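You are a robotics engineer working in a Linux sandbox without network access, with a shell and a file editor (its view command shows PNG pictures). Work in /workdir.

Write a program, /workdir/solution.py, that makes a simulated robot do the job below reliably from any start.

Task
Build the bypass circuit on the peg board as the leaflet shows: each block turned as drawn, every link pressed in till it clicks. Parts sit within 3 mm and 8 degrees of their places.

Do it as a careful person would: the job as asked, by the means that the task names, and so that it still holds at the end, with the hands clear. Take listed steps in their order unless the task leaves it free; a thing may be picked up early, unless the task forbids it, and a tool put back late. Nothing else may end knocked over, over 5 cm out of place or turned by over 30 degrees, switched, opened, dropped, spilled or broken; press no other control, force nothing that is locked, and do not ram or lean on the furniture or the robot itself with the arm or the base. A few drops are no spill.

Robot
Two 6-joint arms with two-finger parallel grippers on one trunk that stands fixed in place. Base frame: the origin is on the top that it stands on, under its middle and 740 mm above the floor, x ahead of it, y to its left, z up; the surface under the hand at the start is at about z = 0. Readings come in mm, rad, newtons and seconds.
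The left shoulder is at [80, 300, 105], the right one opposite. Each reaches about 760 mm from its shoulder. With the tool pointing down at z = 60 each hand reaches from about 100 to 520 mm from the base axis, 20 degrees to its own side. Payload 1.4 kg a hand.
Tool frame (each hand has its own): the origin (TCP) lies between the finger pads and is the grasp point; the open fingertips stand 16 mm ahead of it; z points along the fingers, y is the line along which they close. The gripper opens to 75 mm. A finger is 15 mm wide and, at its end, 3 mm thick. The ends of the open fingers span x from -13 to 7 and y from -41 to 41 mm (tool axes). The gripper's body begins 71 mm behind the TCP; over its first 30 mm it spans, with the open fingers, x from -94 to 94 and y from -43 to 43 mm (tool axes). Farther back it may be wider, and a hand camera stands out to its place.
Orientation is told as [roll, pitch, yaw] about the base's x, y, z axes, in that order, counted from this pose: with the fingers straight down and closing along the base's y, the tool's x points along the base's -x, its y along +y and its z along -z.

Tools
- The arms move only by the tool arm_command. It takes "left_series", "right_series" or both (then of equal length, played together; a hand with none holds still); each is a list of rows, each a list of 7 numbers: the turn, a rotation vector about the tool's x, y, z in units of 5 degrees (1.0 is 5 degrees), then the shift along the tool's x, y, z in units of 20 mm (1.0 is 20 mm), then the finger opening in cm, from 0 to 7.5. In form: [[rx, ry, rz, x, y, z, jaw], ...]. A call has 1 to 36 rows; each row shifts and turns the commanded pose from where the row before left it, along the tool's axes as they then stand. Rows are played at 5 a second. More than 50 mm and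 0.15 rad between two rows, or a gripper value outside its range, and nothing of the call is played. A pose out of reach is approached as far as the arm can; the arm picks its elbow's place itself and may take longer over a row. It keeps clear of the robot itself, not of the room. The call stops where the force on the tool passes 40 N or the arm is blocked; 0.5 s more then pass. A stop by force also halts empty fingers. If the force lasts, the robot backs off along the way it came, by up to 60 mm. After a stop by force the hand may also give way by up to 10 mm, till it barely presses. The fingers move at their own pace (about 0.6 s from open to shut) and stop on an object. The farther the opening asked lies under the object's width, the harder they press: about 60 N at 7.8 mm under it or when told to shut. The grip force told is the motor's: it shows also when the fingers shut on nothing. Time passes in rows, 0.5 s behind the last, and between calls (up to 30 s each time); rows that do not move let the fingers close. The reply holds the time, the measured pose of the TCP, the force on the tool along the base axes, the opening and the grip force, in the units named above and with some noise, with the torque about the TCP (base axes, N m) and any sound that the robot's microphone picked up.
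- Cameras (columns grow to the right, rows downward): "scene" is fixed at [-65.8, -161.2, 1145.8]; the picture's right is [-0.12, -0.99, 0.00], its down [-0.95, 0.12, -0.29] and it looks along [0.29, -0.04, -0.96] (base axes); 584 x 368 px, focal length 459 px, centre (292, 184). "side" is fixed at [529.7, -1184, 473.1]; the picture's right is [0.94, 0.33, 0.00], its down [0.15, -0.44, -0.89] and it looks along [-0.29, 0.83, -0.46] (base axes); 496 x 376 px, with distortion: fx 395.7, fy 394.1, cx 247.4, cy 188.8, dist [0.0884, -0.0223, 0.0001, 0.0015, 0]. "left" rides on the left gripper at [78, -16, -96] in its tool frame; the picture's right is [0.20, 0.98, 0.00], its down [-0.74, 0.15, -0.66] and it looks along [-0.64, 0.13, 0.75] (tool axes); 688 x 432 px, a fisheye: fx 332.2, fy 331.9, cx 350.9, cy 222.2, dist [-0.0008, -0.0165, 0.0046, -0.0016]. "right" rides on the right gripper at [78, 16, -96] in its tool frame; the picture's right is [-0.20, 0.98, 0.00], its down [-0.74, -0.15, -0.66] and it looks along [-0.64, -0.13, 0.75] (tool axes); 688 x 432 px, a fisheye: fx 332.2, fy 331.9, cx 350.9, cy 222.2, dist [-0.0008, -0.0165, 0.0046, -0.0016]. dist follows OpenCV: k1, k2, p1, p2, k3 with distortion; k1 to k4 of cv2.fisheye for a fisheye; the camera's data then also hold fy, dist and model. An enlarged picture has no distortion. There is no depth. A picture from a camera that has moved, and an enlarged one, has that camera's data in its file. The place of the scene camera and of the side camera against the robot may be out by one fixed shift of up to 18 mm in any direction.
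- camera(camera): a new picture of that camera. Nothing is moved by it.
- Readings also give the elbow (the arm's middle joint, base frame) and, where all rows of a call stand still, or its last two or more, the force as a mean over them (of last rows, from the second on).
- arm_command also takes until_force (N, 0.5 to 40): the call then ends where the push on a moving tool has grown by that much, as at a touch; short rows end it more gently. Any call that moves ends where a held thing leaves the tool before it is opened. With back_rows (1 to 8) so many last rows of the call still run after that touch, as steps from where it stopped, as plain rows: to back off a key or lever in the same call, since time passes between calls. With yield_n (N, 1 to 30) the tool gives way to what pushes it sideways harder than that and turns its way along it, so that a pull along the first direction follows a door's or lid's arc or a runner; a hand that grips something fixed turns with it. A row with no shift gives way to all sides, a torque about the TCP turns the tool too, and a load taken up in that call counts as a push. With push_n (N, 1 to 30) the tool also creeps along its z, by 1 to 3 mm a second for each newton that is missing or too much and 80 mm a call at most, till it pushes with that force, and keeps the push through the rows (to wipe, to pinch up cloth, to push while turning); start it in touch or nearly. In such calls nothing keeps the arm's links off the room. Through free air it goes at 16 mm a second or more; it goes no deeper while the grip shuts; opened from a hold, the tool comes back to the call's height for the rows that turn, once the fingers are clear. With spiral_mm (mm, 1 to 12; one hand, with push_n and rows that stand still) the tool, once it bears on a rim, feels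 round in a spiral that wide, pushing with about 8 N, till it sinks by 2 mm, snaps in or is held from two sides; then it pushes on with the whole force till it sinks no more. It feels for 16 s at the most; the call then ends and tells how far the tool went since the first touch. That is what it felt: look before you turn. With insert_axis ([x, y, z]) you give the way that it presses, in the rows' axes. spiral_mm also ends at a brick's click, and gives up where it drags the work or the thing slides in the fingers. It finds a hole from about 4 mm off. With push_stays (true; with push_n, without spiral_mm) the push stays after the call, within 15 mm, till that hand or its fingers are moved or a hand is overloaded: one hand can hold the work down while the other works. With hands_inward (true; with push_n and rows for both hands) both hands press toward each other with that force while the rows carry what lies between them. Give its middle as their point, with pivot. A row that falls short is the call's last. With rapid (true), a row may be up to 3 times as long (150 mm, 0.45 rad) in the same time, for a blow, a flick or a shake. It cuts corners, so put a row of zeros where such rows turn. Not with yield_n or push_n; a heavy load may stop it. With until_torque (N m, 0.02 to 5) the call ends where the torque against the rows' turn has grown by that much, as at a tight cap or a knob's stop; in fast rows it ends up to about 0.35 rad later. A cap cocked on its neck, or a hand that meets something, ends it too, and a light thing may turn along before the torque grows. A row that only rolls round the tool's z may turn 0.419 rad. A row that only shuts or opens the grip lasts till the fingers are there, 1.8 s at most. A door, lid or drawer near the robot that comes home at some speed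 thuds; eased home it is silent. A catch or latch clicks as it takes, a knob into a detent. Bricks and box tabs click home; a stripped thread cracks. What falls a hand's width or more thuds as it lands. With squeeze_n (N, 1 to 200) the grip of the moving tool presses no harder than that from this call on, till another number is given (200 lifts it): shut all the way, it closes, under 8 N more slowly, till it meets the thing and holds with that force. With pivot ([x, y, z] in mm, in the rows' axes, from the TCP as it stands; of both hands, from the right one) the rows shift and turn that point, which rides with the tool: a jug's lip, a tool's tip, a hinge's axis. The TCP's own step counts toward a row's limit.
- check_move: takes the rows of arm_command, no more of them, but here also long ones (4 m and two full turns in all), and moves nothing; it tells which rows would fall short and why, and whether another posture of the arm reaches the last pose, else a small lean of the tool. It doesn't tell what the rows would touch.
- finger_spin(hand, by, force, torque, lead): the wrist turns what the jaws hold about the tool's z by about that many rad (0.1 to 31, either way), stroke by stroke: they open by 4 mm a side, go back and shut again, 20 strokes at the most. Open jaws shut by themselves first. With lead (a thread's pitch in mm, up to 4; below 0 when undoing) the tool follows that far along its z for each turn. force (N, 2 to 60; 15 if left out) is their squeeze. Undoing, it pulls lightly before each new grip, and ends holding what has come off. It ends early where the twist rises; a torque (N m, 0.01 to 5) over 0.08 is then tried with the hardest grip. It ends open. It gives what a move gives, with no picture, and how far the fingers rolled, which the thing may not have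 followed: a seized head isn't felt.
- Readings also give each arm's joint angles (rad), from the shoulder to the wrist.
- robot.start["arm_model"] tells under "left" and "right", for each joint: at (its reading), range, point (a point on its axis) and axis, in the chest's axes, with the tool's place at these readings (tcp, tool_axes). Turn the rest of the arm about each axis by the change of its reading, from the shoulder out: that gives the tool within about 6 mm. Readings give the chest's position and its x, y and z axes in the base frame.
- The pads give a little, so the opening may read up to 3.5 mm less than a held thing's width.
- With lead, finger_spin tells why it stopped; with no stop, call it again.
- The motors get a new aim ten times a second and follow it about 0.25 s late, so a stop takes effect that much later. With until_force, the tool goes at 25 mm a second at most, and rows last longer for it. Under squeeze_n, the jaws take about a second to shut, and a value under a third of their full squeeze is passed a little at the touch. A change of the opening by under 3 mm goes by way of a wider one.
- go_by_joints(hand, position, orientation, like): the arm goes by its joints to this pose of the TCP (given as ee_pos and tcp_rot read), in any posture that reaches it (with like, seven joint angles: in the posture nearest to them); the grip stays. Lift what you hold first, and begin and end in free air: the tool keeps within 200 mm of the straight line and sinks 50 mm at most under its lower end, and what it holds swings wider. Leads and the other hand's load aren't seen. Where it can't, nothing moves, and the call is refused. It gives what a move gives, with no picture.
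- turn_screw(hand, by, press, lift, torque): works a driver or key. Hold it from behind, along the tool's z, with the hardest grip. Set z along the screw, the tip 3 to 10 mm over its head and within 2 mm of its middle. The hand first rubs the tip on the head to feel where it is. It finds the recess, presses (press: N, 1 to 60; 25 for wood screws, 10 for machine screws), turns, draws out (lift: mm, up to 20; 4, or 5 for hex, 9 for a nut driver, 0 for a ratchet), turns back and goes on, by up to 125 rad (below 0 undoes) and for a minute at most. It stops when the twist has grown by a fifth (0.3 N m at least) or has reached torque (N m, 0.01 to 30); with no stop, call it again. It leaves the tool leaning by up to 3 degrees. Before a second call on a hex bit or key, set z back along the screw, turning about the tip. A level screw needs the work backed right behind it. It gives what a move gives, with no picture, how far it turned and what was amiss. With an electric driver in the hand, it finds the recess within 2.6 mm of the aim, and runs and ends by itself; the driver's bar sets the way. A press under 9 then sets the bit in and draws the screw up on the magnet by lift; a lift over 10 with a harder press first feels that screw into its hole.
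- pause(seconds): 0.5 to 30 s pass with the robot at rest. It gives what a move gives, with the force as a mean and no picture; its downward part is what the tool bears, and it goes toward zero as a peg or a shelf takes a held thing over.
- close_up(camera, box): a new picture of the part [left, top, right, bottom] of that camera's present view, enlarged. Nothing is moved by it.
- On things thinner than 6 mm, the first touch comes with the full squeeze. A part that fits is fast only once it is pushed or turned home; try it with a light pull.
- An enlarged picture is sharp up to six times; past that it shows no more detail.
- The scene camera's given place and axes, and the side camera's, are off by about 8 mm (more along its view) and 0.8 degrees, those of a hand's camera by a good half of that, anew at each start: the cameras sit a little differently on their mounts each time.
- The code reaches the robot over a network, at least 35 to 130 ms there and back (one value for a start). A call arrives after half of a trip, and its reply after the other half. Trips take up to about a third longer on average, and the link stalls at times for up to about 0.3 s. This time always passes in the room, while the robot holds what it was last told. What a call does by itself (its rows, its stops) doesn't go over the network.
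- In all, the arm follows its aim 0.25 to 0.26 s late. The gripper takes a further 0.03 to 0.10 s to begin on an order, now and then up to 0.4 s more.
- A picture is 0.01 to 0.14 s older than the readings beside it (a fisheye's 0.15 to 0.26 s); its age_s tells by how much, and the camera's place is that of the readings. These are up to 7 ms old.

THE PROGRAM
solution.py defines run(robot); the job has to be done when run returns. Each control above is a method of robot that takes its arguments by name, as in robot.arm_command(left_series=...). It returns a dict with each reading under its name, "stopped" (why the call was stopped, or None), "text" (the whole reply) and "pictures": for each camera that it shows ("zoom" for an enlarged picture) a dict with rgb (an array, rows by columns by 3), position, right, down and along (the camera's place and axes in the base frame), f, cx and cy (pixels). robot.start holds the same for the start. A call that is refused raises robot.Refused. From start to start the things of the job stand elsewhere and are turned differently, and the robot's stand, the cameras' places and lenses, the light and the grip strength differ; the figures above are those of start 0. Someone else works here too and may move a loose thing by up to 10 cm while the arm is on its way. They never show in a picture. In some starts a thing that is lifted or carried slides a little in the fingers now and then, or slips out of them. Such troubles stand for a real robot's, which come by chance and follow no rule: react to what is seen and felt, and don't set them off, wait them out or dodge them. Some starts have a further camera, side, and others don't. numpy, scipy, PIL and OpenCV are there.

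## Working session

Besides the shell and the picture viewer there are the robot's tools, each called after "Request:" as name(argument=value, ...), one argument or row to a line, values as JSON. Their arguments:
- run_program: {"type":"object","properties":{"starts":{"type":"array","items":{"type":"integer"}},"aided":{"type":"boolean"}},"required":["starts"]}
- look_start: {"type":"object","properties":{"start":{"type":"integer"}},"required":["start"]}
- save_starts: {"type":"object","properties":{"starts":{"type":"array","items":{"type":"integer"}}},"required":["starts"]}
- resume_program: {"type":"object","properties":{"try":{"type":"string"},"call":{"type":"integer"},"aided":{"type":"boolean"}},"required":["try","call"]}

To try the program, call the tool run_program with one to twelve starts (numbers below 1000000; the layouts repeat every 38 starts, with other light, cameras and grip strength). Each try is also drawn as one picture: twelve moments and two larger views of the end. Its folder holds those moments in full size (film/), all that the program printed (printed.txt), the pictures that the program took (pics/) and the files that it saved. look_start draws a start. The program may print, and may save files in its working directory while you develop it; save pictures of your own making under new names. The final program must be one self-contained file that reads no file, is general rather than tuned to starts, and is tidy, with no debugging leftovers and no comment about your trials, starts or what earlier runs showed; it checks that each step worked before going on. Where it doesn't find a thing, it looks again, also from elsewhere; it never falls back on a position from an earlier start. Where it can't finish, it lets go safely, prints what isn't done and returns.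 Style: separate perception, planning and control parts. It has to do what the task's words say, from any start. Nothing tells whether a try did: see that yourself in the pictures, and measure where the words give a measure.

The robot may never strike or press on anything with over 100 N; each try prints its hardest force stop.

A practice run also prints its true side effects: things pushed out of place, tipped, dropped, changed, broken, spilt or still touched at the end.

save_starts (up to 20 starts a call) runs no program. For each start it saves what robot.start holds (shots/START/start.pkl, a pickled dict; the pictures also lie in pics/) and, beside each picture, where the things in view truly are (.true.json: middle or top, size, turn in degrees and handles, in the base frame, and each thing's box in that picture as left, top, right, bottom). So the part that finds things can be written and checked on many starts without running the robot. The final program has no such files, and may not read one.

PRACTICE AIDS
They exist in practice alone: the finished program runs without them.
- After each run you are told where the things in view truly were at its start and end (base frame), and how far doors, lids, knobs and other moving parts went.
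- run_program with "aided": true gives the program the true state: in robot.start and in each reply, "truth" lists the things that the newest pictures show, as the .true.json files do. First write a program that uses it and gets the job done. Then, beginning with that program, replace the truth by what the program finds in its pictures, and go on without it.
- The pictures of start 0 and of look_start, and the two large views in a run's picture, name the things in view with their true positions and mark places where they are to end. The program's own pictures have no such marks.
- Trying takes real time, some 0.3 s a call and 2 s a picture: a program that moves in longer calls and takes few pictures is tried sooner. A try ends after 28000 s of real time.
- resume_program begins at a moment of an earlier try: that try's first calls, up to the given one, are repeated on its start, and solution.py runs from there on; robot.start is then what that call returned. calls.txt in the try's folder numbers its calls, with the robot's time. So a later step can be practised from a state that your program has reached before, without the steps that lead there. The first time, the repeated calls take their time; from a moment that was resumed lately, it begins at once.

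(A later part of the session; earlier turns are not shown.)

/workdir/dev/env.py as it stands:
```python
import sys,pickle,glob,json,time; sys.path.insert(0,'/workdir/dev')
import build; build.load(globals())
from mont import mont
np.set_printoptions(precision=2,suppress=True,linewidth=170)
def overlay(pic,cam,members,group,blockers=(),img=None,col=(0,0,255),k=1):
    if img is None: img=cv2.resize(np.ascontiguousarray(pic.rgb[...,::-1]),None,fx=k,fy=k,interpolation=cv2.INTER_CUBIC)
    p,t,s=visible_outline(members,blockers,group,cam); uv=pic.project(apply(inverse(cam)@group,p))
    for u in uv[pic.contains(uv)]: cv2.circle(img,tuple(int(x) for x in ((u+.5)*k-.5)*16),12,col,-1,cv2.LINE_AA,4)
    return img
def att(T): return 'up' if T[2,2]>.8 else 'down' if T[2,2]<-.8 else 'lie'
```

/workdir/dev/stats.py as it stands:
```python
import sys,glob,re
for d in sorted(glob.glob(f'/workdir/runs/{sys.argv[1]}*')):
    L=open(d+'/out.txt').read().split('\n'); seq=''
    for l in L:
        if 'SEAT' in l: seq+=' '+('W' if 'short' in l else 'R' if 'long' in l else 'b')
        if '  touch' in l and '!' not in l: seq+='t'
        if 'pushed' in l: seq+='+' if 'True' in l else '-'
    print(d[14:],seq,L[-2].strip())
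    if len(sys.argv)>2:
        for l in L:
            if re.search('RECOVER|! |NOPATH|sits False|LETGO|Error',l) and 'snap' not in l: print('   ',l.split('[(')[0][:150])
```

```bash
cd /workdir; python3 dev/stats.py 023 | cut -c1-200; grep -n -B12 -A6 "fell short" runs/023_start12/out.txt | cut -c1-200 | head -70
```

```text
023_start12  b+ b+ b+ b-+ b+ b+ b+ b+ b+ b+ R+ R+ W+ R+ W+ W+ W+ W+ 1091 2190  END real 2307
023_start13  b+ b+ b+ b+ b+ b+ b+ b+ b+ b+ R+ W+ R+ R+ W+ R+ W+ W+ W+ W+ 823 1335  END real 1557
023_start15  b+ b+ b+ b+ b+ b+ b+ b+ b+ b+ W+ R+ W+ W+ W+ W+ R+ W+ R+ R+ 864 1437  END real 1776
023_start19  b+ b+ b+ b+ b+ b+ b+ b+ b+ b+ R+ W+ R+ R+ W+ W+ R+ W+ W-t W+ W+ 1023 1606  END real 1998
231- 664 1092   grip off [-0.3  0.3 -0.1  0.7 -0.1  1.6]
232- 669 1096   load p668 10.8 new [-0.1 -0.2  0.1  1.4  0.   0.1]
233- 670 1101  SEAT short link at (0, -60) on the board real 1251
234- 675 1105   load p674 10.8 m [ 0.  -0.  -0.   0.1 -0.1 -0. ]
235- 675 1105   board p674 0.81 2264 [-0.2  0.2  0.2 -0.5 -0.5  0.2] doubt [0.1 0.1 0.  0.2 0.2 0.2]
236- 678 1109   push from [ 0.5  0.2 12.1] [-0.1 -0.2  0.2] [ 1.  0. 13.  0.  0.]
237- 680 1112   pushed True [-0.1 -0.2 -0.4] 3.2/0.2/-0N -0.4/0.2/-1N [0. 0. 0. 0. 0.]
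238- 685 1118   board p685 0.79 2319 [ 0.1  0.   0.1 -0.4 -0.3  0.7] doubt [0.1 0.1 0.  0.2 0.2 0.2]
239- 685 1118  plan 0s 3 ('L', 'sho(121,-219,13 up 117 s117)', 'axis', 1, 'g2.0 c3.5 care0')
240- 692 1150    ! short row 5 (row 5: the arm would meet the robot's body; short by 12.0 mm and 0.017 rad)
241- 693 1151    ! short row 1 (row 1: the arm would meet the robot's body; short by 20.0 mm and 0.035 rad)
242- 694 1152    ! short row 1 (row 1: the arm would meet the robot's body; short by 21.0 mm and 0.035 rad)
243: 694 1152  RECOVER the left arm fell short [(56.4, array([ 126.4, -197.1,   70.2])), (74.7, array([-108.9, -486.6,  155.5]))]
244- 696 1154  plan 0s 3 ('L', 'sho(121,-219,13 up 117 s117)', 'axis', 1, 'g2.0 c5.3 care0')
245- 697 1155    ! short row 1 (row 1: the arm would meet the robot's body; short by 20.0 mm and 0.035 rad)
246- 698 1156    ! short row 1 (row 1: the arm would meet the robot's body; short by 20.0 mm and 0.035 rad)
247- 699 1157    ! short row 1 (row 1: the arm would meet the robot's body; short by 19.0 mm and 0.035 rad)
248: 699 1157  RECOVER the left arm fell short [(56.4, array([ 126.4, -197.2,   70.1])), (74.7, array([-108.8, -486.7,  155.6]))]
249- 701 1159  plan 0s 3 ('R', 'sho(521,-503,13 up 89 s66)', 'axis', 1, 'g0.5 c2.8 care0')
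250- 709 1191   parts p709 1s sho(520,-505,12 up 89 s117)
251- 709 1191  plan 0s 1 ('R', 'sho(520,-505,12 up 89 s117)', 'axis', 1, 'g0.5 c1.6 care0')
252- 714 1198   grip off [-0.3  0.   0.2  0.4  1.3  2.1]
253- 719 1202   load p718 11.1 new [ 0.5 -1.  -0.  -0.4  0.  -0.2]
254- 721 1213  SEAT short link at (72, 0) on the board real 1358
--
265- 750 1256   grip off [-0.1 -0.1  0.4 -0.1  0.6 -0.1]
266- 755 1260   load p754 10.8 new [-0.8 -0.3 -0.1 -4.4  0.1  5.1]
267- 756 1266  SEAT short link at (72, -60) on the board real 1429
268- 761 1270   load p760 10.8 m [-0. -0.  0. -0.  0. -0.]
269- 761 1270   board p760 0.84 2345 [ 0.1 -0.1 -0.2  0.2 -0.   0.1] doubt [0.1 0.  0.  0.2 0.3 0.2]
270- 763 1272   push from [ 0.2 -0.2 12.3] [-0.1  0.2 -0.5] [ 0.  0. 11.  1.  3.]
271- 767 1278   pushed True [ 0.5 -2.3  0.3] 4.0/0.7/-0N 2.0/0.8/2N 1.0/1.8/8N 0.2/2.6/9N [0. 0. 1. 0. 2.]
272- 772 1284   board p772 0.83 2898 [-0.2  0.1 -0.1 -0.  -1.1  0.1] doubt [0.  0.  0.  0.2 0.3 0.2]
273- 772 1284  plan 0s 2 ('L', 'sho(121,-219,13 up 117 s117)', 'axis', 1, 'g2.0 c9.5 care0')
274- 779 1317    ! short row 7 (row 7: the arm would meet the robot's body; short by 13.0 mm and 0.0 rad)
275- 780 1318    ! short row 1 (row 1: the arm would meet the robot's body; short by 19.0 mm and 0.035 rad)
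276- 781 1319    ! short row 1 (row 1: the arm would meet the robot's body; short by 18.0 mm and 0.052 rad)
277: 781 1319  RECOVER the left arm fell short [(56.1, array([ 121.5, -195.6,   72.2])), (74.7, array([-109.6, -487.1,  155.7]))]
278- 783 1321  plan 0s 2 ('L', 'sho(121,-219,13 up 117 s117)', 'axis', 1, 'g2.0 c11.3 care0')
279- 784 1322    ! short row 1 (row 1: the arm would meet the robot's body; short by 18.0 mm and 0.052 rad)
280- 785 1322    ! short row 1 (row 1: the arm would meet the robot's body; short by 19.0 mm and 0.052 rad)
281- 786 1323    ! short row 1 (row 1: the arm would meet the robot's body; short by 18.0 mm and 0.052 rad)
282: 786 1323  RECOVER the left arm fell short [(56.1, array([ 121.5, -195.6,   72.2])), (74.7, array([-109.6, -487.1,  155.7]))]
283- 788 1325  plan 0s 2 ('L', 'sho(121,-219,13 up 117 s117)', 'axis', 1, 'g2.0 c14.3 care0')
284- 789 1326    ! short row 1 (row 1: the arm would meet the robot's body; short by 17.0 mm and 0.052 rad)
285- 790 1327    ! short row 1 (row 1: the arm would meet the robot's body; short by 18.0 mm and 0.052 rad)
286- 791 1328    ! short row 1 (row 1: the arm would meet the robot's body; short by 18.0 mm and 0.052 rad)
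287: 791 1328  RECOVER the left arm fell short [(56.1, array([ 121.5, -195.6,   72.2])), (74.7, array([-109.6, -487. ,  155.7]))]
288- 793 1330  plan 0s 2 ('L', 'sho(121,-219,13 up 117 s117)', 'axis', 1, 'g2.0 c17.3 care0')
289- 794 1331    ! short row 1 (row 1: the arm would meet the robot's body; short by 17.0 mm and 0.052 rad)
290- 795 1332    ! short row 1 (row 1: the arm would meet the robot's body; short by 18.0 mm and 0.052 rad)
291- 796 1332    ! short row 1 (row 1: the arm would meet the robot's body; short by 18.0 mm and 0.052 rad)
292: 796 1332  RECOVER the left arm fell short [(56.1, array([ 121.5, -195.6,   72.2])), (74.7, array([-109.5, -487. ,  155.8]))]
293- 798 1334  plan 0s 2 ('L', 'sho(121,-219,13 up 117 s117)', 'axis', 1, 'g2.0 c20.3 care0')
294- 799 1335    ! short row 1 (row 1: the arm would meet the robot's body; short by 18.0 mm and 0.052 rad)
295- 800 1336    ! short row 1 (row 1: the arm would meet the robot's body; short by 18.0 mm and 0.052 rad)
296- 801 1337    ! short row 1 (row 1: the arm would meet the robot's body; short by 17.0 mm and 0.052 rad)
297: 801 1337  RECOVER the left arm fell short [(56.1, array([ 121.5, -195.6,   72.2])), (74.7, array([-109.5, -486.9,  155.8]))]
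298- 803 1339  plan 0s 2 ('L', 'sho(121,-219,13 up 117 s117)', 'axis', 1, 'g2.0 c23.3 care0')
299- 804 1340    ! short row 1 (row 1: the arm would meet the robot's body; short by 18.0 mm and 0.052 rad)
300- 805 1341    ! short row 1 (row 1: the arm would meet the robot's body; short by 18.0 mm and 0.052 rad)
301- 806 1342    ! short row 1 (row 1: the arm would meet the robot's body; short by 17.0 mm and 0.052 rad)
302: 806 1342  RECOVER the left arm fell short [(56.1, array([ 121.5, -195.6,   72.2])), (74.7, array([-109.4, -486.9,  155.9]))]
303- 808 1344  plan 0s 2 ('L', 'sho(121,-219,13 up 117 s117)', 'axis', 1, 'g2.0 c26.3 care0')
304- 809 1345    ! short row 1 (row 1: the arm would meet the robot's body; short by 19.0 mm and 0.052 rad)
305- 810 1345    ! short row 1 (row 1: the arm would meet the robot's body; short by 18.0 mm and 0.052 rad)
306- 811 1346    ! short row 1 (row 1: the arm would meet the robot's body; short by 18.0 mm and 0.052 rad)
307: 811 1346  RECOVER the left arm fell short [(56.1, array([ 121.5, -195.6,   72.2])), (74.7, array([-109.4, -486.9,  155.9]))]
308- 813 1348  plan 0s 2 ('L', 'sho(121,-219,13 up 117 s117)', 'axis', 1, 'g2.0 c29.3 care0')
309- 814 1349    ! short row 1 (row 1: the arm would meet the robot's body; short by 18.0 mm and 0.052 rad)
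```

View /workdir/runs/023_start12/film.png

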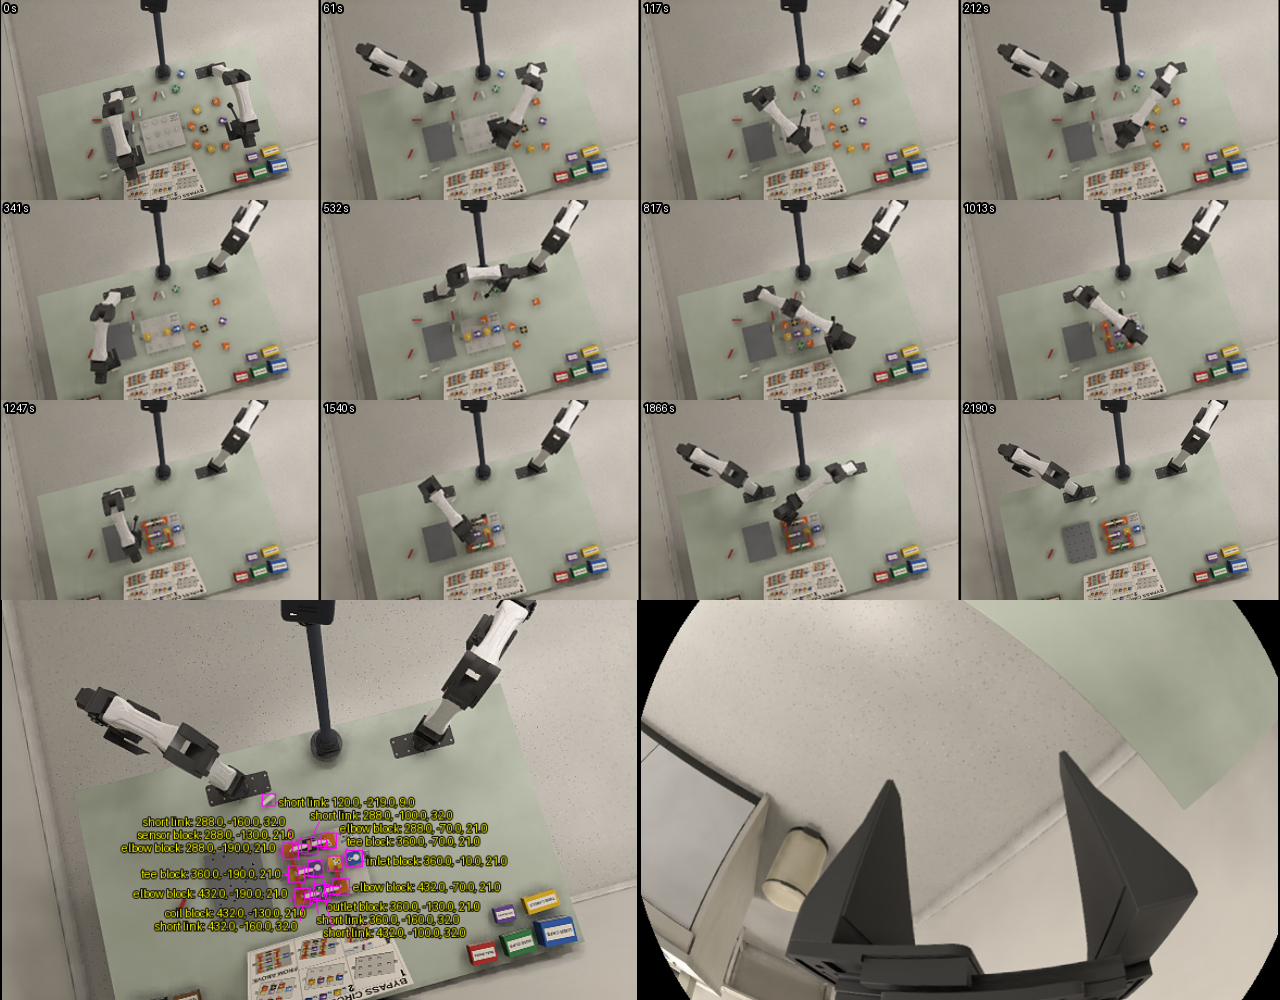

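```bash
cd /workdir; sed -n '310,420p' runs/023_start12/out.txt | grep -v "! short" | cut -c1-190; cat src/40_room.py; sed -n 1,60p src/30_arm.py
```

```text
 816 1351  RECOVER the left arm fell short [(56.1, array([ 121.5, -195.6,   72.2])), (74.7, array([-109.4, -486.9,  155.9]))]
 818 1353  plan 0s 1 ('R', 'sho(264,-201,25 up 90 s123)', 'axis', 0, 'g4.0 c15.4 care0')
 826 1383   parts p826 1s sho(246,-194,29 up 89 s73)
 826 1383  plan 0s 1 ('R', 'sho(246,-194,29 up 89 s73)', 'axis', 1, 'g0.5 c3.0 care0')
 829 1390   parts p829 1s
 829 1390  LOSE sho(246,-194,29 up 89 s73)
 829 1390   forget sho(246,-194,29 up 89 s73)
 829 1390  RECOVER the short link isn't where it was [(56.4, array([-109.1,  487. ,  157.3])), (55.8, array([ 256.5, -206.7,   76.1]))]
 831 1393  INSPECT [ 246.3 -194.3   28.9]
 834 1396   parts p834 2s sho(122,-219,13 up 117 s144)
 837 1403   parts p837 2s
 837 1403  FURTHER 366
 840 1408   parts p840 2s
 840 1408  plan 0s 1 ('L', 'sho(122,-219,13 up 117 s144)', 'axis', 1, 'g2.0 c33.5 care0')
 848 1441  RECOVER the left arm fell short [(56.4, array([ 129.5, -197.1,   67.5])), (74.7, array([-113.5, -490.2,  157.1]))]
 850 1443  FURTHER 345
 859 1476   parts p859 1s
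 859 1476  plan 0s 1 ('L', 'sho(122,-219,13 up 117 s144)', 'axis', 1, 'g2.0 c36.5 care0')
 868 1509  RECOVER the left arm fell short [(56.4, array([ 127.4, -196.8,   70.1])), (74.7, array([-109.2, -488.7,  155.9]))]
 870 1511  FURTHER 330
 878 1541   parts p878 1s sho(123,-219,13 up 117 s141)
 878 1541  plan 0s 1 ('L', 'sho(123,-219,13 up 117 s141)', 'axis', 1, 'g2.0 c39.5 care0')
 886 1573  RECOVER the left arm fell short [(56.4, array([ 128.2, -197.5,   70.1])), (74.7, array([-109.1, -492.8,  155. ]))]
 888 1575  SURVEY
 909 1594   locate 0.96 [   0.     0.     0.   348.8 -367.5    0. ]
 909 1594   locate 0.91 [   0.2    0.8    1.1  548.  -180.3    0.4]
 909 1594   parts p909 3s sho(122,-218,12 up 117 s131)
 909 1594  plan 0s 1 ('L', 'sho(122,-218,12 up 117 s131)', 'axis', 1, 'g2.0 c42.5 care0')
 915 1625  RECOVER the left arm fell short [(56.4, array([ 127.4, -193.4,   69.6])), (74.7, array([-109.1, -492.5,  154.9]))]
 917 1627  FURTHER 291
 926 1660   parts p926 1s
 926 1660  plan 0s 1 ('L', 'sho(122,-218,12 up 117 s131)', 'axis', 1, 'g2.0 c45.5 care0')
 935 1694  RECOVER the left arm fell short [(56.4, array([ 128.5, -195.3,   68.3])), (74.7, array([-110.2, -488.8,  155.9]))]
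 937 1697  FURTHER 273
 945 1727   parts p945 1s
 945 1727  plan 0s 1 ('L', 'sho(122,-218,12 up 117 s131)', 'axis', 1, 'g2.0 c48.5 care0')
 953 1758  RECOVER the left arm fell short [(56.4, array([ 126.6, -193.5,   69.9])), (74.7, array([-108.2, -484.3,  161.2]))]
 955 1760  FURTHER 239
 962 1782   parts p962 0s
 962 1782  plan 0s 1 ('L', 'sho(122,-218,12 up 117 s131)', 'axis', 1, 'g2.0 c51.5 care0')
 969 1805  RECOVER the left arm fell short [(56.4, array([ 128.3, -195.2,   68.9])), (74.7, array([-109.3, -491.2,  156.5]))]
 971 1807  FURTHER 222
 979 1837   parts p979 1s
 979 1837  plan 0s 1 ('L', 'sho(122,-218,12 up 117 s131)', 'axis', 1, 'g2.0 c54.5 care0')
 987 1869  RECOVER the left arm fell short [(56.4, array([ 126.2, -194.5,   70.8])), (74.7, array([-112.4, -492.6,  155.2]))]
 989 1871  FURTHER 217
 998 1906   parts p998 2s
 998 1906  plan 0s 1 ('L', 'sho(122,-218,12 up 117 s131)', 'axis', 1, 'g2.0 c57.5 care0')
1007 1942  RECOVER the left arm fell short [(56.4, array([ 128. , -195.3,   69.9])), (74.7, array([-111.1, -489.7,  154.8]))]
1009 1944  FURTHER 208
1017 1975   parts p1017 1s
1017 1975  plan 0s 1 ('L', 'sho(122,-218,12 up 117 s131)', 'axis', 1, 'g2.0 c60.5 care0')
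1025 2007  RECOVER the left arm fell short [(56.4, array([ 128.1, -194.4,   68.2])), (74.7, array([-110.7, -483.2,  158.8]))]
1027 2009  FURTHER 203
1030 2013   parts p1030 1s sho(121,-218,13 up 117 s140)
1030 2013  plan 0s 1 ('L', 'sho(121,-218,13 up 117 s140)', 'axis', 1, 'g2.0 c63.0 care0')
1033 2018  RECOVER the left arm fell short [(56.4, array([ 124.1, -193. ,   66.5])), (74.7, array([-110.6, -483. ,  159. ]))]
1035 2020  FURTHER 194
1039 2027   parts p1039 1s
1039 2027  plan 0s 1 ('L', 'sho(121,-218,13 up 117 s140)', 'axis', 1, 'g2.0 c66.0 care0')
1042 2033  RECOVER the left arm fell short [(56.1, array([ 126.5, -188.3,   56.7])), (74.7, array([-110.5, -483. ,  159. ]))]
1044 2035  FURTHER 188
1044 2035  plan 0s 1 ('L', 'sho(121,-218,13 up 117 s140)', 'axis', 1, 'g2.0 c68.3 care0')
1047 2038  RECOVER the left arm fell short [(56.1, array([ 126.5, -188.9,   56.9])), (74.7, array([-110.5, -483. ,  159. ]))]
1049 2040  FURTHER 176
1058 2072   parts p1058 2s
1058 2072  plan 0s 1 ('L', 'sho(121,-218,13 up 117 s140)', 'axis', 1, 'g2.0 c72.5 care0')
# ======================================================================
# Planning: room for the arms, and paths
# ======================================================================

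ARM_PIECES = [  # the index of the joint frame that carries the piece, and the piece
    (0, coarse_box((-36, -36, -105), (36, 36, 0))),
    (1, coarse_box((-36, -42, -36), (36, 42, 306))),
    (2, coarse_box((-42, -45, -42), (80, 45, 92))),
    (2, coarse_box((60, -38, 26), (278, 38, 94))),
    (3, coarse_box((-45, -42, -108), (52, 42, 34))),
    (5, coarse_box((-34, -34, -70), (34, 34, 34))),
    (6, coarse_box((-96, -44, -101), (9, 44, -62))),
]
CAMERA_CASE = box((-12, -12, -22), (12, 12, 2), spacing=8.0)
CAMERA_STALK = coarse_box((0, -24, -125), (80, 24, -100))
KEEP_OUT = [((84, -22, -128), 65), ((-36, 0, -68), 119), ((-23, 0, 19), 103)]   # spheres that bar the upper arm's axis
FINGER_BODIES = {side: [Solid(piece.corners, spacing=3.0 + 5 * index) for index, piece in enumerate(pieces)]
                 + [box((-95, min(side, 26 * side), -71), (7, max(side, 26 * side), -42), spacing=10.0)]
                 for side, pieces in FINGER_PIECES.items()}


def hand_bodies(side, tool, opening):
    bodies = [Body(piece, tool @ shift(0, finger * opening / 2, 0), margin)
              for finger, pieces in FINGER_BODIES.items() for piece, margin in zip(pieces, (0.0, 1.0, 3.0))]
    return bodies + [Body(CAMERA_CASE, tool @ MOUNTS[side], 3.0), Body(CAMERA_STALK, tool, 3.0)]


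def arm_bodies(side, joints, opening):
    """All of an arm, from its foot to its fingers."""
    frames = joint_frames(side, joints)
    return [Body(piece, frames[index], 4.0) for index, piece in ARM_PIECES] + hand_bodies(side, frames[-1], opening)


class Room:
    """What stands in an arm's way, above a floor."""

    def __init__(self, bodies, floor=-np.inf):
        self.bodies, self.floor = bodies, floor
        self.centres = np.array([apply(body.pose, body.solid.centre) for body in bodies])
        self.reaches = np.array([body.solid.radius + body.margin for body in bodies])
        self.planes = [body.solid.planes @ inverse(body.pose) - [0, 0, 0, body.margin] for body in bodies]

    def clearance(self, movers, enough=10.0):
        """The least gap between the movers and the room, margins taken off, or `enough`."""
        def gap(points, planes):
            return (points @ planes[:, :3].T + planes[:, 3]).max(-1).min()

        least = enough
        for mover in movers:
            centre, reach = apply(mover.pose, mover.solid.centre), mover.solid.radius + mover.margin
            if centre[2] - reach - self.floor < least:
                least = min(least, apply(mover.pose, mover.solid.corners)[:, 2].min() - mover.margin - self.floor)
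            for index in np.flatnonzero(np.linalg.norm(self.centres - centre, axis=1) - self.reaches - reach < least):
                if gap(centre, self.planes[index]) - reach < least:
                    body = self.bodies[index]
                    corners = apply(inverse(mover.pose) @ body.pose, body.solid.corners)
                    least = min(least, gap(corners, mover.solid.planes) - body.margin - mover.margin,
                                gap(apply(mover.pose, mover.solid.hull_points), self.planes[index]) - mover.margin)
        return least


@dataclass
class Posture:
    """What decides an arm's outline, apart from its joint angles."""
    side: int
    offsets: np.ndarray
    opening: float = 75.0
    load: Body = None         # a held part, in the tool's frame

    def joints_for(self, tool, spare=0.06):
        """Joint angles that put the tool there and keep off the joints' ends, or None."""
        joints = solve_joints(self.side, tool)
        return joints if joints is not None and self.allows(joints, spare) else None

    def limited(self, joints, spare=0.045):
        """The nearest joint angles that keep off the joints' ends, where the arm would stop."""
        low, high = joint_limits(self.side) + self.offsets
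        return np.clip(joints, low + spare, high - spare)

    def allows(self, joints, spare):
        low, high = joint_limits(self.side)
        if np.any(joints - self.offsets < low + spare) or np.any(joints - self.offsets > high - spare):
            return False
        _, ahead, _, pitch, _, _ = to_cylinder(joints)
        if SHOULDER_OFFSET + ahead - WRIST_LINK * math.sin(pitch) < 70 + 100 * spare:
            return False
        if ahead > 330:
            return True
        frames = joint_frames(self.side, joints - self.offsets)
        centres = apply(inverse(frames[1]) @ frames[-1], [np.multiply(centre, (1, self.side, 1)) for centre, _ in KEEP_OUT])
        centres[:, 2] -= np.clip(centres[:, 2], 0, UPPER_ARM)
        return np.all(np.linalg.norm(centres, axis=1) > [radius + 50 * spare for _, radius in KEEP_OUT])

    def clearance(self, room, joints, enough=10.0):
        """The gap between the arm and the room, and between its fingers and its own foot and upper arm."""
        bodies = arm_bodies(self.side, joints, self.opening)
        load = [Body(self.load.solid, forward(self.side, joints) @ self.load.pose)] if self.load else []
        if to_cylinder(joints)[1] < 280:
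            enough = Room(bodies[:2]).clearance(bodies[len(ARM_PIECES):-2] + load, enough)
        return room.clearance(bodies[2:] + load, enough)


def line_path(posture, start, end, step):
    """Joint angles that take the tool straight from one pose to another, or None."""
    path = [posture.joints_for(tool, -0.1) for tool in poses_between(start, end, step, step / 200)]
    return None if any(joints is None for joints in path) else [posture.limited(joints, 0.01) for joints in path]


def sweep(posture, start, end):
    """Joint angles between two postures, with the wrist kept level as it swings round the arm's foot."""
    a, b = to_cylinder(start), to_cylinder(end)
    heading, ahead, up, pitch, swing, roll = np.abs(b - a)
    length = math.hypot(heading * (max(a[1], b[1]) + 120) + 170 * swing, ahead + 240 * pitch, up) + 45 * roll
    count = int(max(length / 28, math.hypot(heading + roll, pitch, swing) / 0.11)) + 1
    return [posture.limited(from_cylinder(*(a + (b - a) * share))) for share in np.arange(1, count + 1) / count]


def raised(joints, height, inward=0.0, upright=0.0):
    """A posture with the wrist higher, nearer by a share and the hand straighter by a share."""
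    heading, ahead, up, pitch, swing, roll = to_cylinder(joints)
    up = min(up + height, 400.0)
    ahead = min(ahead + inward * (230 - ahead), math.sqrt(505 ** 2 - up ** 2))
    return from_cylinder(heading, ahead, up, pitch * (1 - upright), swing * (1 - upright), roll)


def find_path(posture, room, start, end, wanted=12.0):
    """A free way between two postures, as low as may be, or None."""
    ends = [(to_cylinder(joints), posture.clearance(room, joints, wanted)) for joints in (start, end)]

    def is_free(joints):
        need = min(wanted, *(gap - 1.5 + 0.12 * np.abs((to_cylinder(joints) - place) * [300, 1, 1, 200, 200, 60]).max()
                             for place, gap in ends))
        return posture.allows(joints, -0.1) and posture.clearance(room, joints, need) >= need

    random = np.random.default_rng(0)
    detours = [[]] + [[raised(joints, height, inward, inward) for joints in (start, end)]
                      for inward in (0.0, 0.4, 1.0) for height in (12, 25, 45, 80, 130)]
    detours += [[raised(joints, *random.random(3) * [180, 1, 1]) + random.normal(0, [0.25, 0, 0, 0, 0, 0.6])
                 for joints in (start, end)] for _ in range(60)]
    for stops in detours:
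        legs = [sweep(posture, a, b) for a, b in zip([start] + stops, stops + [end])]
        path = [joints for leg in legs for joints in leg + leg[-1:]][:-1]
        if all(map(is_free, path[::5] + path)):
            return path
    return None


def viewpoints(posture, room, target, distances, clearance):
    """Postures (cost, joint angles) in which the hand's camera has the target in front of the fingers."""
    found = []
    for distance, tilt, heading in itertools.product(distances, (0, -18, 18, 34), np.arange(16) * np.pi / 8):
        axes = rot_z(heading) @ rot_y(-tilt * DEG) @ DOWN
        sight = axes @ unit(np.array([-0.45, 0.1 * posture.side, 0.89]))
        eye = target - distance * sight
        joints = posture.joints_for(pose(axes, eye - axes @ MOUNTS[posture.side][:3, 3]), 0.12)
        if joints is not None and posture.clearance(room, joints, clearance) >= clearance \
                and not hidden((target - 40 * sight)[None], eye, room.bodies)[0]:
            found.append((distance / 60 + abs(tilt) / 25, joints))
    return found


# ======================================================================
# The arms' kinematics and calibration
# ======================================================================

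SIDES = {"left": 1, "right": -1}
DOWN = np.diag([-1.0, 1.0, -1.0])
SHOULDER_OFFSET, UPPER_ARM, FOREARM, WRIST_LINK = 20.0, 264.0, (245.0, 60.0), 74.0
LIMBS, ELBOW_KINK = np.array([UPPER_ARM, math.hypot(*FOREARM)]), math.atan2(FOREARM[1], FOREARM[0])
TCP_FROM_WRIST = np.array([-44.0, 0.0, -166.3])
HAND_MIDDLE = np.array([-39.0, 0.0, -86.0])
BACKLASH = np.array([0.11, 0.06, 0.02, 0.04, 0.10, 0.08]) * DEG


def arm_base(side):
    return np.array([60.0, 300.0 * side, 105.0])


def joint_limits(side):
    """Of the turn, shoulder, elbow, wrist pitch, wrist swing and roll."""
    turn_range = (-3.0, 2.55) if side > 0 else (-2.55, 3.0)
    return np.array([turn_range, (-1.53, 2.05), (0.5, 3.05), (-1.535, 1.535), (-1.535, 1.535), (-2.055, 2.055)]).T


def joint_frames(side, joints):
    """The frames behind each joint and, last, the tool's."""
    steps = [pose(rot_z(joints[0]), arm_base(side)),
             pose(rot_y(joints[1]), (SHOULDER_OFFSET, 0, 0)),
             pose(rot_y(joints[2] - np.pi / 2), (0, 0, UPPER_ARM)),
             pose(rot_y(joints[3] - np.pi / 2), (FOREARM[0], 0, FOREARM[1])),
             pose(rot_x(joints[4]), (0, 0, -WRIST_LINK)),
             pose(rot_z(joints[5])),
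             pose(DOWN, TCP_FROM_WRIST)]
    return list(itertools.accumulate(steps, np.matmul))


def forward(side, joints):
    return joint_frames(side, joints)[-1]


def to_cylinder(joints):
    """The turn, the wrist's reach and height from the shoulder, and the hand's pitch, swing and roll."""
    slopes = np.array([joints[1], joints[1] + joints[2] - ELBOW_KINK])
    return np.array([joints[0], LIMBS @ np.sin(slopes), LIMBS @ np.cos(slopes), joints[1:4].sum() - np.pi, *joints[4:]])


def from_cylinder(heading, ahead, up, pitch, swing, roll):
    """The joint angles for these coordinates, or None if the wrist is too far."""
    cosine = (ahead ** 2 + up ** 2 - LIMBS @ LIMBS) / (2 * LIMBS.prod())
    if abs(cosine) > 1:
        return None
    bend = math.acos(cosine)
    shoulder = math.atan2(ahead, up) - math.atan2(LIMBS[1] * math.sin(bend), LIMBS[0] + LIMBS[1] * cosine)
    elbow = bend + ELBOW_KINK
    return np.array([heading, shoulder, elbow, wrap(pitch + np.pi - shoulder - elbow), swing, roll])


def solve_joints(side, tool):
    """The joint angles for a pose of the tool, or None if it is too far."""
    hand = tool[:3, :3] @ DOWN
    wrist = tool[:3, 3] - hand @ TCP_FROM_WRIST - arm_base(side)
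```

```bash
cd /workdir/dev; cat expbase.py exp4.py selfm.py selfm2.py; cat build.py; tail -12 ../runs/023_start12/out.txt | cut -c1-150; grep -n "lon(" ../runs/023_start12/out.txt | cut -c1-260 | head
```

```text
import pickle
np.set_printoptions(precision=2,suppress=True,linewidth=170)
OUT=open('out.txt','w'); LOG=[]
def P(*a): print(*a,file=OUT,flush=True)
def goq(A,q): return A.follow(joint_path(A.side,A.joints,np.array(q,float),30))
def go(A,T): return goq(A,solve_joints(A.side,T))
def down(x,y,z,yaw): return pose(rot_z(yaw)@DOWN,(x,y,z))
def up(T,z): return shift(0,0,z)@T
def cov(f): return np.linalg.inv(f.information+np.diag(1/spread(30,30,100,100)**2))
def fingers(A,pic):
    M=A.rig.calibration.mount(A.side); f=fit_pose([(finger_silhouette(A.opening),inverse(M))],[(pic,M)],M,spread(.35,.35,3.5,3.5),reaches=(8,5,3,1.5,.8,.6))
    J=twist_adjoint(M); A.rig.calibration.see_fingers(A.side,inverse(M)@f.pose@inverse(M),J@cov(f)@J.T)
def twist_adjoint(T):
    R=T[:3,:3]; return np.block([[R,np.zeros((3,3))],[np.cross(T[:3,3],R.T).T,R]])
def board_members(placed): return [(PLATE,np.eye(4))]+[(PEG,shift(s.x,s.y,12)) for s in SLOTS[:10] if s not in placed]+[(s.kind.shape,s.pose) for s in placed]
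def see_board(A,pic,placed,first=False):
    C=A.rig.calibration; cam=A.camera; B=C.board(); M=board_members(placed); bl=gripper_blockers(A.tool,A.opening,1.5)
    if A.load: bl.append((A.load[0].bounds,A.tool@A.load[1],1.5))
    if first:
        G=[(s,inverse(cam)@B@f) for s,f in M]
        c=search_poses(G,(pic,cam),cam,twist_grid((9*DEG,1.5*DEG),(9*DEG,1.5*DEG),(7.5*DEG,2.5*DEG),0,0,(16,8)),8,bl,best=5)
        f=max([fit_pose(G,[(pic,cam)],cam,spread(6,6,20,20),bl,reaches=(8,5,3,1.5,1),start=s) for s in c],key=lambda f:f.support); B=f.pose@inverse(cam)@B
    f=fit_pose(M,[(pic,cam)],B,spread(.7,.7,2,2),bl,reaches=(3,2,1,.8))
    ok=C.see_board(A.side,A.link_joints,inverse(cam)@f.pose,cov(f)); P('board',ok,round(f.support,2),f.count,pose_twist(inverse(B)@f.pose)*[57,57,57,1,1,1],C.state[:3])
    LOG.append(('board',pic,cam,M,f.pose,bl)); return A.camera@inverse(cam)@f.pose
def shot(A): A.rig.call('pause',seconds=.5); return A.picture()
def stairs(A,T,hs):
    for h in hs:
        A.line(up(T,h),5); e=A.tool[:3,3]-T[:3,3]; P('  stair',h,e,turn_vector(T[:3,:3].T@A.tool[:3,:3])/DEG)
import pickle
def run(robot):
    rig=Rig(robot); arm=rig.arms[1]; out=[]
    def rows(vs,**k):
        R=arm.tool[:3,:3]
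        return rig.call('arm_command',left_series=[[0,0,0,*map(float,R.T@np.array(v,float)/20),7.5] for v in vs],**k)
    def trial(name,vs,n=7,**k):
        p0=np.array(rig.reply['left_ee_pos']); r=rows(vs,**k); P=[np.array(r['left_ee_pos'])-p0-np.sum(vs,0)]; t=[r['clock']]; C=[]
        for i in range(n): C.append(rig.call('camera',camera='left')['pictures']['left']['position'])
        for i in range(3): r=rig.call('pause',seconds=0.5); P.append(np.array(r['left_ee_pos'])-p0-np.sum(vs,0)); t.append(r['clock'])
        out.append((name,np.array(P),np.array(t)-t[0],np.array(C)))
    rows([(-10,0,10)]*8); rig.call('pause',seconds=2)
    for rep in range(2):
        trial('down20',[(0,0,-4)]*5)
        trial('down4',[(0,0,-4)]); trial('down4',[(0,0,-4)])
        trial('down4 slow',[(0,0,-.5)]*8); trial('down4 slow',[(0,0,-.5)]*8)
        trial('down2',[(0,0,-2)]); trial('down2 slow',[(0,0,-.25)]*8)
        trial('down20 eased',[(0,0,-x) for x in (1,3,4,4,3,2,1.3,.8,.5,.3,.1)])
        trial('side2',[(0,2,-1)]); trial('side2 slow',[(0,.25,-.125)]*8)
        trial('side100',[(0,-25,0)]*4); trial('side100 eased',[(0,x,0) for x in (8,20,26,22,13,7,3,1)])
        trial('up',[(0,-.8,12.4)]*5)
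    for i in range(16): trial('small',[(0,0,-2)],0)
    for i in range(16): trial('small slow',[(0,0,-.4)]*5,0)
    pickle.dump(out,open('out.pkl','wb'))
from env import *
import re
from scipy.optimize import differential_evolution, minimize
D=pickle.load(open('/workdir/runs/016_start0/chk.pkl','rb'))
D=[d for d in D if 'row 1' not in d[2]]
ok=np.array(['every row' in t for q,T,t in D]); print(len(D),ok.mean(),collections.Counter(re.sub(r'[-\d.]+','#',t)[:90] for q,T,t in D))
def drum(r,a,b,ax,sp=10.):
    p=[np.roll([r*np.cos(t),r*np.sin(t),z],ax+1) for t in (np.arange(12)+.5)*np.pi/6 for z in (a,b)]; return Solid(p,spacing=sp)
F=[]
for q,T,t in D:
    fr=joint_frames(1,q); tool=fr[-1]
    own=[Body(drum(36,-105,-35,2),fr[0]),Body(drum(33,-35,35,1),fr[1]),Body(drum(30,0,264,2),fr[1])]
    hand={'cam':[Body(box((68,-26,-106),(88,-6,-86),spacing=5.),tool)],'fing':[replace(b,margin=0.) for b in hand_bodies(1,tool,50)[:6]],'body':[Body(ARM_PIECES[6][1],tool)],'mot':[Body(drum(32,-70,30,2),fr[5])],'wr':[Body(ARM_PIECES[4][1],fr[3])]}
    F.append([[Room([o]).clearance(h,60) for h in hand.values()] for o in own])
F=np.array(F); print(list(hand))
for i in range(3): print('min among ok',F[ok,i].min(0),np.sort(F[ok,i],0)[3])
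lim=F[ok].min(0); m=(F-lim).reshape(len(F),-1).min(1); print('bad ones not explained',np.sort(m[~ok])[::-1][:25].round(), (m[~ok]>0).mean())
pickle.dump((F,ok),open('/tmp/F.pkl','wb'))
for k in np.flatnonzero(~ok&(m>6))[:12]: print(D[k][0],D[k][1][:3,3],F[k].min(0),re.findall(r'short by [\d.]+',D[k][2]))
from env import *
import re
from scipy.optimize import minimize
D=[d for d in pickle.load(open('/workdir/runs/016_start0/chk.pkl','rb')) if 'row 1' not in d[2]]
ok=np.array(['every row' in t for q,T,t in D]); FR=np.array([joint_frames(1,q) for q,T,t in D]); TU=np.array([inverse(f[1])@f[6] for f in FR]); TC=np.array([inverse(f[0])@f[6] for f in FR])
def seg(P,a,b): return np.sqrt(P[...,0]**2+P[...,1]**2+(P[...,2]-np.clip(P[...,2],a,b))**2)
def gap(x):
    S=x[3:].reshape(-1,4); C=np.vstack([S[:,:3],S[1:,:3]*[1,-1,1]]); R=np.r_[S[:,3],S[1:,3]]
    U=np.einsum('nij,kj->nki',TU[:,:3,:3],C)+TU[:,None,:3,3]; V=np.einsum('nij,kj->nki',TC[:,:3,:3],C)+TC[:,None,:3,3]
    return np.hstack([seg(U,x[0],264)-R,seg(V,-105,x[1])-R-x[2]])
def loss(x,t):
    g=gap(x); m=-t*np.log(np.exp(-np.clip(g,-60,200)/t).sum(1)); return np.logaddexp(0,-np.where(ok,1,-1)*m/t).mean()
rg=np.random.default_rng(0); best=[]
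for k in range(4):
    x=np.r_[0,-30,0,78,-16,-96,55, -10,25,-30,60, -10,30,-80,60, -70,25,-70,60, -44,0,-130,65]+rg.normal(0,5,23)
    for t in (3,1.5,.8): x=minimize(loss,x,args=(t,),method='L-BFGS-B',options=dict(maxiter=150)).x
    p=gap(x).min(1)>0; print((p&~ok).sum(),(~p&ok).sum(),x[:3].round(),x[3:].reshape(-1,4).round().tolist(),np.bincount(gap(x).argmin(1)))
import glob,sys
def source(): return ''.join(open(f).read() for f in sorted(glob.glob('/workdir/src/*.py')))
def load(g):
    for f in sorted(glob.glob('/workdir/src/*.py')): exec(compile(open(f).read(),f,'exec'),g)
if __name__=='__main__':
    s=source().rstrip()+'\n'
    for f in sys.argv[1:]: s+='\n\n'+open(f).read()
    open('/workdir/solution.py','w').write(s); print(len(s.splitlines()),'lines')
1065 2105    ! short row 5 (row 5: the arm would meet the robot's body; short by 16.0 mm and 0.035 rad)
1066 2106    ! short row 1 (row 1: the arm would meet the robot's body; short by 20.0 mm and 0.035 rad)
1067 2107    ! short row 1 (row 1: the arm would meet the robot's body; short by 18.0 mm and 0.035 rad)
1067 2107  RECOVER the left arm fell short [(56.1, array([ 126.1, -194.4,   70. ])), (74.7, array([-107.7, -487.5,  154.7]))]
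1069 2109  FURTHER 171
1077 2139   parts p1077 0s
1077 2139  plan 0s 1 ('L', 'sho(121,-218,13 up 117 s140)', 'axis', 1, 'g2.0 c75.5 care0')
1083 2167    ! short row 5 (row 5: the arm would meet the robot's body; short by 16.0 mm and 0.035 rad)
1084 2168    ! short row 1 (row 1: the arm would meet the robot's body; short by 20.0 mm and 0.035 rad)
1085 2169    ! short row 1 (row 1: the arm would meet the robot's body; short by 20.0 mm and 0.035 rad)
1085 2169  RECOVER the left arm fell short [(56.1, array([ 127.5, -195.2,   69. ])), (74.7, array([-107.7, -486.4,  156.1]))]
1091 2190  END real 2307
24:  60  134   parts p25 15s coi(121,52,9 up 136 s313) sen(404,154,9 up 97 s243) lon(132,-84,13 up 151 s223) inl(35,109,9 up -130 s221) elb(263,274,9 up -172 s211) lon(185,-467,12 up 76 s211) elb(538,253,9 up -12 s208) lon(215,-250,12 up -2 s197) sho(206,-202,
173: 498  866  plan 1s 9 ('R', 'lon(215,-250,12 up -2 s197)', 'axis', 1, 'g0.0 c0.9 care0')
174: 501  872   parts p501 2s lon(214,-251,14 up -3 s210) sho(205,-204,14 up 168 s196) sho(285,-264,17 up 164 s184)
175: 501  872  plan 0s 1 ('R', 'lon(214,-251,14 up -3 s210)', 'axis', 1, 'g0.0 c0.3 care0')
184: 529  906  plan 1s 8 ('R', 'lon(185,-467,12 up 76 s211)', 'axis', 1, 'g0.0 c1.4 care0')
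185: 533  914   parts p533 1s lon(185,-469,12 up 76 s207)
186: 533  914  plan 0s 1 ('R', 'lon(185,-469,12 up 76 s207)', 'axis', 1, 'g0.0 c0.3 care0')
206: 592  991  plan 0s 6 ('R', 'lon(132,-84,13 up 151 s223)', 'axis', 1, 'g0.5 c1.7 care0')
207: 595  996   parts p595 1s lon(131,-84,14 up 151 s215) sho(135,-35,13 up 8 s122)
208: 595  996  plan 0s 1 ('R', 'lon(131,-84,14 up 151 s215)', 'axis', 1, 'g0.5 c1.1 care0')
```

```bash
cd /workdir; sed -n 24p runs/023_start12/out.txt | cut -c250-900; grep -n FURTHER runs/023_start12/out.txt | head -3; cat src/22_detect.py; python3 -c "
import cv2
im=cv2.imread('runs/023_start12/p909.png'); print(im.shape); cv2.imwrite('/tmp/o.png',cv2.resize(im,None,fx=.55,fy=.55,interpolation=cv2.INTER_AREA))"
```

```text
06,-202,12 up 168 s179) sho(137,-35,12 up 7 s176) sho(290,-264,15 up 164 s175) tee(281,144,9 up 21 s172) out(388,278,9 up 59 s163) sho(499,-425,12 up 95 s145) sho(520,-503,12 up 89 s140) tee(529,160,9 up -171 s139) sho(122,-218,12 up 117 s130) elb(484,84,8 up 113 s115) elb(369,86,9 up -43 s115)
323: 837 1403  FURTHER 366
330: 850 1443  FURTHER 345
337: 870 1511  FURTHER 330
# ======================================================================
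# Perception: finding loose parts
# ======================================================================

LEANING_COST = 10.0       # on the score of a fit that doesn't rest flat


class TopView:
    """A picture laid flat on a level plane, with rows along x and columns along y."""
    CELL = 2.0

    def __init__(self, view, low, high, height, blockers):
        picture, camera = view
        x, y = np.meshgrid(*(np.arange(a, b, self.CELL) for a, b in zip(low, high)), indexing="ij")
        self.points = np.dstack([x, y, np.full_like(x, height)])
        pixels = [picture.project(apply(inverse(camera), self.points + (dx, dy, 0)))
                  for dx in (-0.5, 0.5) for dy in (-0.5, 0.5)]
        rgb = np.mean([picture.sample(grid) for grid in pixels], 0)
        sight = camera[:3, 3] - self.points
        self.shown = picture.contains(pixels[0]) & (unit(sight)[..., 2] > 0.4)
        self.shown &= np.linalg.norm(sight, axis=-1) < 1.3 * picture.focal[0]
        self.shown[self.shown] = ~hidden(self.points[self.shown], camera[:3, 3], blockers)
        rgb[~self.shown] = self.usual = np.median(rgb[self.shown], 0) if self.shown.any() else np.ones(3)
        self.rgb = rgb

    def share_shown(self, point, radius=40.0):
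        near = np.linalg.norm(self.points[..., :2] - point[:2], axis=-1) < radius
        return self.shown[near].sum() * self.CELL ** 2 / (np.pi * radius ** 2)

    def shows_clearly(self, places):
        """Which places (x, y) show with room for a part round them."""
        clear = cv2.erode(self.shown.astype(np.uint8), np.ones((25, 25)), borderValue=0)
        index = np.round((places - self.points[0, 0, :2]) / self.CELL).astype(int)
        return clear[tuple(np.clip(index, 0, np.subtract(clear.shape, 1)).T)] > 0

    def tints(self, background):
        """Colours against a background, in the terms of Kind.colour."""
        logs = np.log((self.rgb + 2) / (background + 2))
        return np.dstack([logs[..., 0] - logs[..., 1], logs[..., 2] - logs[..., 1], logs.mean(-1)])

    def local_tints(self):
        return self.tints(cv2.medianBlur(self.rgb.round().astype(np.uint8), 45).astype(np.float32))

    def likeness(self, kind):
        """About 1 where the colour is the kind's, and 0 on the background."""
        weights = np.array([1.0, 1.0, 0.35])
        colour, tints = kind.colour * weights, self.local_tints * weights
        share = tints @ colour / (colour @ colour)
        stray = np.linalg.norm(tints - share[..., None] * colour, axis=-1) / (0.12 + 0.2 * np.linalg.norm(colour))
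        return (np.clip(1.5 * share - 0.4, 0, 1.3) * np.exp(-stray ** 2) * self.shown).astype(np.float32)

    def patches(self, kind, most):
        """Patches of the kind's colour and size that stand out on both sides and at an end: their middles and yaws."""
        likeness = self.likeness(kind)
        x, y = np.mgrid[-22:23, -22:23] * self.CELL
        yaws = np.arange(0, 180 if kind.is_link else 90, 10) * DEG
        responses = []
        for yaw in yaws:
            along, across = x * np.cos(yaw) + y * np.sin(yaw), y * np.cos(yaw) - x * np.sin(yaw)
            gap = np.maximum(np.abs(along) - kind.size[0] / 2, np.abs(across) - kind.size[1] / 2)
            rim, end = (gap > 3) & (gap < 10), np.abs(across) < kind.size[1] / 2
            zones = [gap < -1] + [rim & ~end & (across * side > 0) for side in (-1, 1)]
            zones += [rim & end & (along * side > 0) for side in (-1, 1)]
            inside, left, right, front, back = (cv2.filter2D(likeness, -1, zone / zone.sum()) for zone in zones)
            responses.append(inside - np.maximum(np.maximum(left, right), np.minimum(front, back)))
        response, found = np.max(responses, 0), []
        while len(found) < most and response.max() > 0.2:
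            cell = np.unravel_index(response.argmax(), response.shape)
            found.append((self.points[cell], yaws[np.argmax([layer[cell] for layer in responses])]))
            response[np.linalg.norm(self.points - self.points[cell], axis=-1) < 0.45 * kind.size[:2].sum()] = 0
        return found


@dataclass(eq=False)
class Part:
    kind: Kind
    pose: np.ndarray
    doubt: float = 0.0        # how far off its place may be
    score: float = 0.0        # of the fit that found it
    attempts: int = 0         # how often it has been gone for
    misses: list = field(default_factory=list)   # poses of the tool at which a grasp failed

    @property
    def centre(self):
        return apply(self.pose, self.kind.centre)

    @property
    def body(self):
        return Body(self.kind.bounds, self.pose, self.doubt)

    def overlaps(self, other):
        core = self.kind.centre + np.outer(np.linspace(-0.4, 0.4, 9), (self.kind.size[0], 0, 0))
        inside = apply(inverse(other.pose) @ self.pose, core) - other.kind.centre
        return bool(np.any(np.all(np.abs(inside) < other.kind.size / 2 + (0, 2, 0), 1)))


def floor_heights(point, reach, supports):
    """The heights of the surfaces on which something near this point could rest."""
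    x, y = np.mgrid[-1:1:7j, -1:1:7j].reshape(2, -1) * reach
    probes = np.stack([point[0] + x, point[1] + y, np.zeros_like(x)], 1)
    heights = np.zeros(len(probes))
    for body in supports:
        top = round(apply(body.pose, body.solid.corners)[:, 2].max())
        heights = np.maximum(heights, top * hidden(probes, np.array([*point[:2], 1e4]), [body]))
    return np.unique(heights)


def attitudes(kind, tipped):
    """The ways a part can rest, as turns of the upright part."""
    if kind.is_link:
        return [rot_x(quarter * np.pi / 2) for quarter in ((1, 2, 3) if tipped else (0,))]
    quarters = [rot_z(angle) for angle in np.arange(0, kind.period - 0.1, np.pi / 2)]
    if not tipped:
        return quarters
    return [rot_x(np.pi)] + [rot_z(facing * np.pi / 2) @ rot_x(np.pi / 2) @ spin
                             for facing in range(4) for spin in quarters]


def identify(view, kind, point, yaw, rotations, supports, blockers):
    """The best fit of a kind to a patch of its colour, over some attitudes and the heights it could rest at."""
    eye = view[1][:3, 3]
    floors = floor_heights(point, kind.size[0] / 2, supports)
    rests = [(floor, spread(1.2, 10, 10, 1.5), 0.0) for floor in floors]
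    rests += [((low + high) / 2 - 3, spread(10, 10, 10, 4), LEANING_COST) for low, high in zip(floors, floors[1:])]
    twists = twist_grid(0, 0, (10 * DEG, 5 * DEG), (8, 2), (8, 2), 0)
    fits = []
    for rotation, (floor, deviation, cost) in itertools.product(rotations, rests):
        resting = pose(rotation, -rotation @ kind.centre)
        height = floor - apply(resting, kind.bounds.corners)[:, 2].min()
        middle = eye + (point - eye) * (eye[2] - height - 0.3 * kind.size[2]) / (eye[2] - point[2])
        fit = find_pose([(kind.shape, resting)], view, flat_pose(*middle[:2], yaw, height), deviation, twists,
                        blockers=blockers, best=1)
        fits.append(replace(fit, pose=fit.pose @ resting, score=fit.score - cost))
    return max(fits, key=lambda fit: fit.score)


def squared(part_pose):
    """A part's rotation, tipped by the least that puts it flat on a face."""
    axis = np.argmax(np.abs(part_pose[2, :3]))
    return turn_onto(np.sign(part_pose[2, axis]) * part_pose[:3, axis], np.eye(3)[2]) @ part_pose[:3, :3]


def track(view, part, supports, blockers):
    """Fit a part near the place and in the attitude that it is known to have."""
    place = shift(*part.centre)
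    attitude = inverse(place) @ part.pose
    twists = twist_grid(0, 0, (10 * DEG, 5 * DEG), (14, 2), (14, 2), (3, 3))
    fit = find_pose([(part.kind.shape, attitude)], view, place, spread(3, 10, 10, 3), twists, blockers=blockers)
    top = fit.pose[:3, 3] + (0, 0, 0.3 * part.kind.size[2])
    fit = replace(fit, pose=fit.pose @ attitude, score=fit.score - LEANING_COST)
    return max(fit, identify(view, part.kind, top, 0.0, [squared(fit.pose)], supports, blockers),
               key=lambda fit: fit.score)


def recognise(view, kind, point, yaw, supports, blockers):
    """Fit a kind to a patch of its colour: upright or, where that is in doubt, tipped over."""
    fit = identify(view, kind, point, yaw, attitudes(kind, False), supports, blockers)
    if fit.firmness > 0.3 if kind.is_link else fit.support < 0.7:
        tipped = identify(view, kind, point, yaw, attitudes(kind, True), supports, blockers)
        if tipped.score > fit.score and (kind.is_link or tipped.support > 0.8):
            return tipped
    return fit


def shows(view, points, blockers):
    """Which points are in a view, unhidden, and near enough for a pixel to the millimetre."""
    picture, camera = view
    seen = apply(inverse(camera), points)
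    return (picture.contains(picture.project(seen)) & (np.linalg.norm(seen, axis=1) < 1.3 * picture.focal[0])
            & ~hidden(points, camera[:3, 3], blockers))


def share_in_view(kind, fit, view):
    """How much of a fitted part's outline is neither hidden nor outside the picture."""
    return fit.count / len(kind.shape.outline(apply(inverse(fit.pose), view[1][:3, 3]))[0])


def find_parts(view, top, wanted, known, supports, blockers):
    """The parts in a top view; `wanted` tells how many of each kind there may be, `known` lists likely ones."""
    fits = [(part.kind, track(view, part, supports, blockers)) for part in known]
    for kind, count in wanted.items():
        fresh = (recognise(view, kind, point, yaw, supports, blockers) for point, yaw in top.patches(kind, count + 12))
        fits += [(kind, fit) for fit in fresh if fit.score * fit.firmness > (60 if kind is WHITE_LINK else 35)
                 and share_in_view(kind, fit, view) > 0.55]
    ground = Room(supports)
    candidates = [Part(kind, fit.pose, score=fit.score) for kind, fit in fits
                  if fit.support > 0.6 and fit.firmness > 0.38 and fit.score > 55
                  and (not kind.is_link or ground.clearance([Body(kind.shape.covers[0], fit.pose)]) > -4)]
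    found = []
    for part in sorted(candidates, key=lambda part: -part.score):
        if not any(part.overlaps(other) or other.overlaps(part) for other in found):
            found.append(part)
    return found


(1472, 2336, 3)
```

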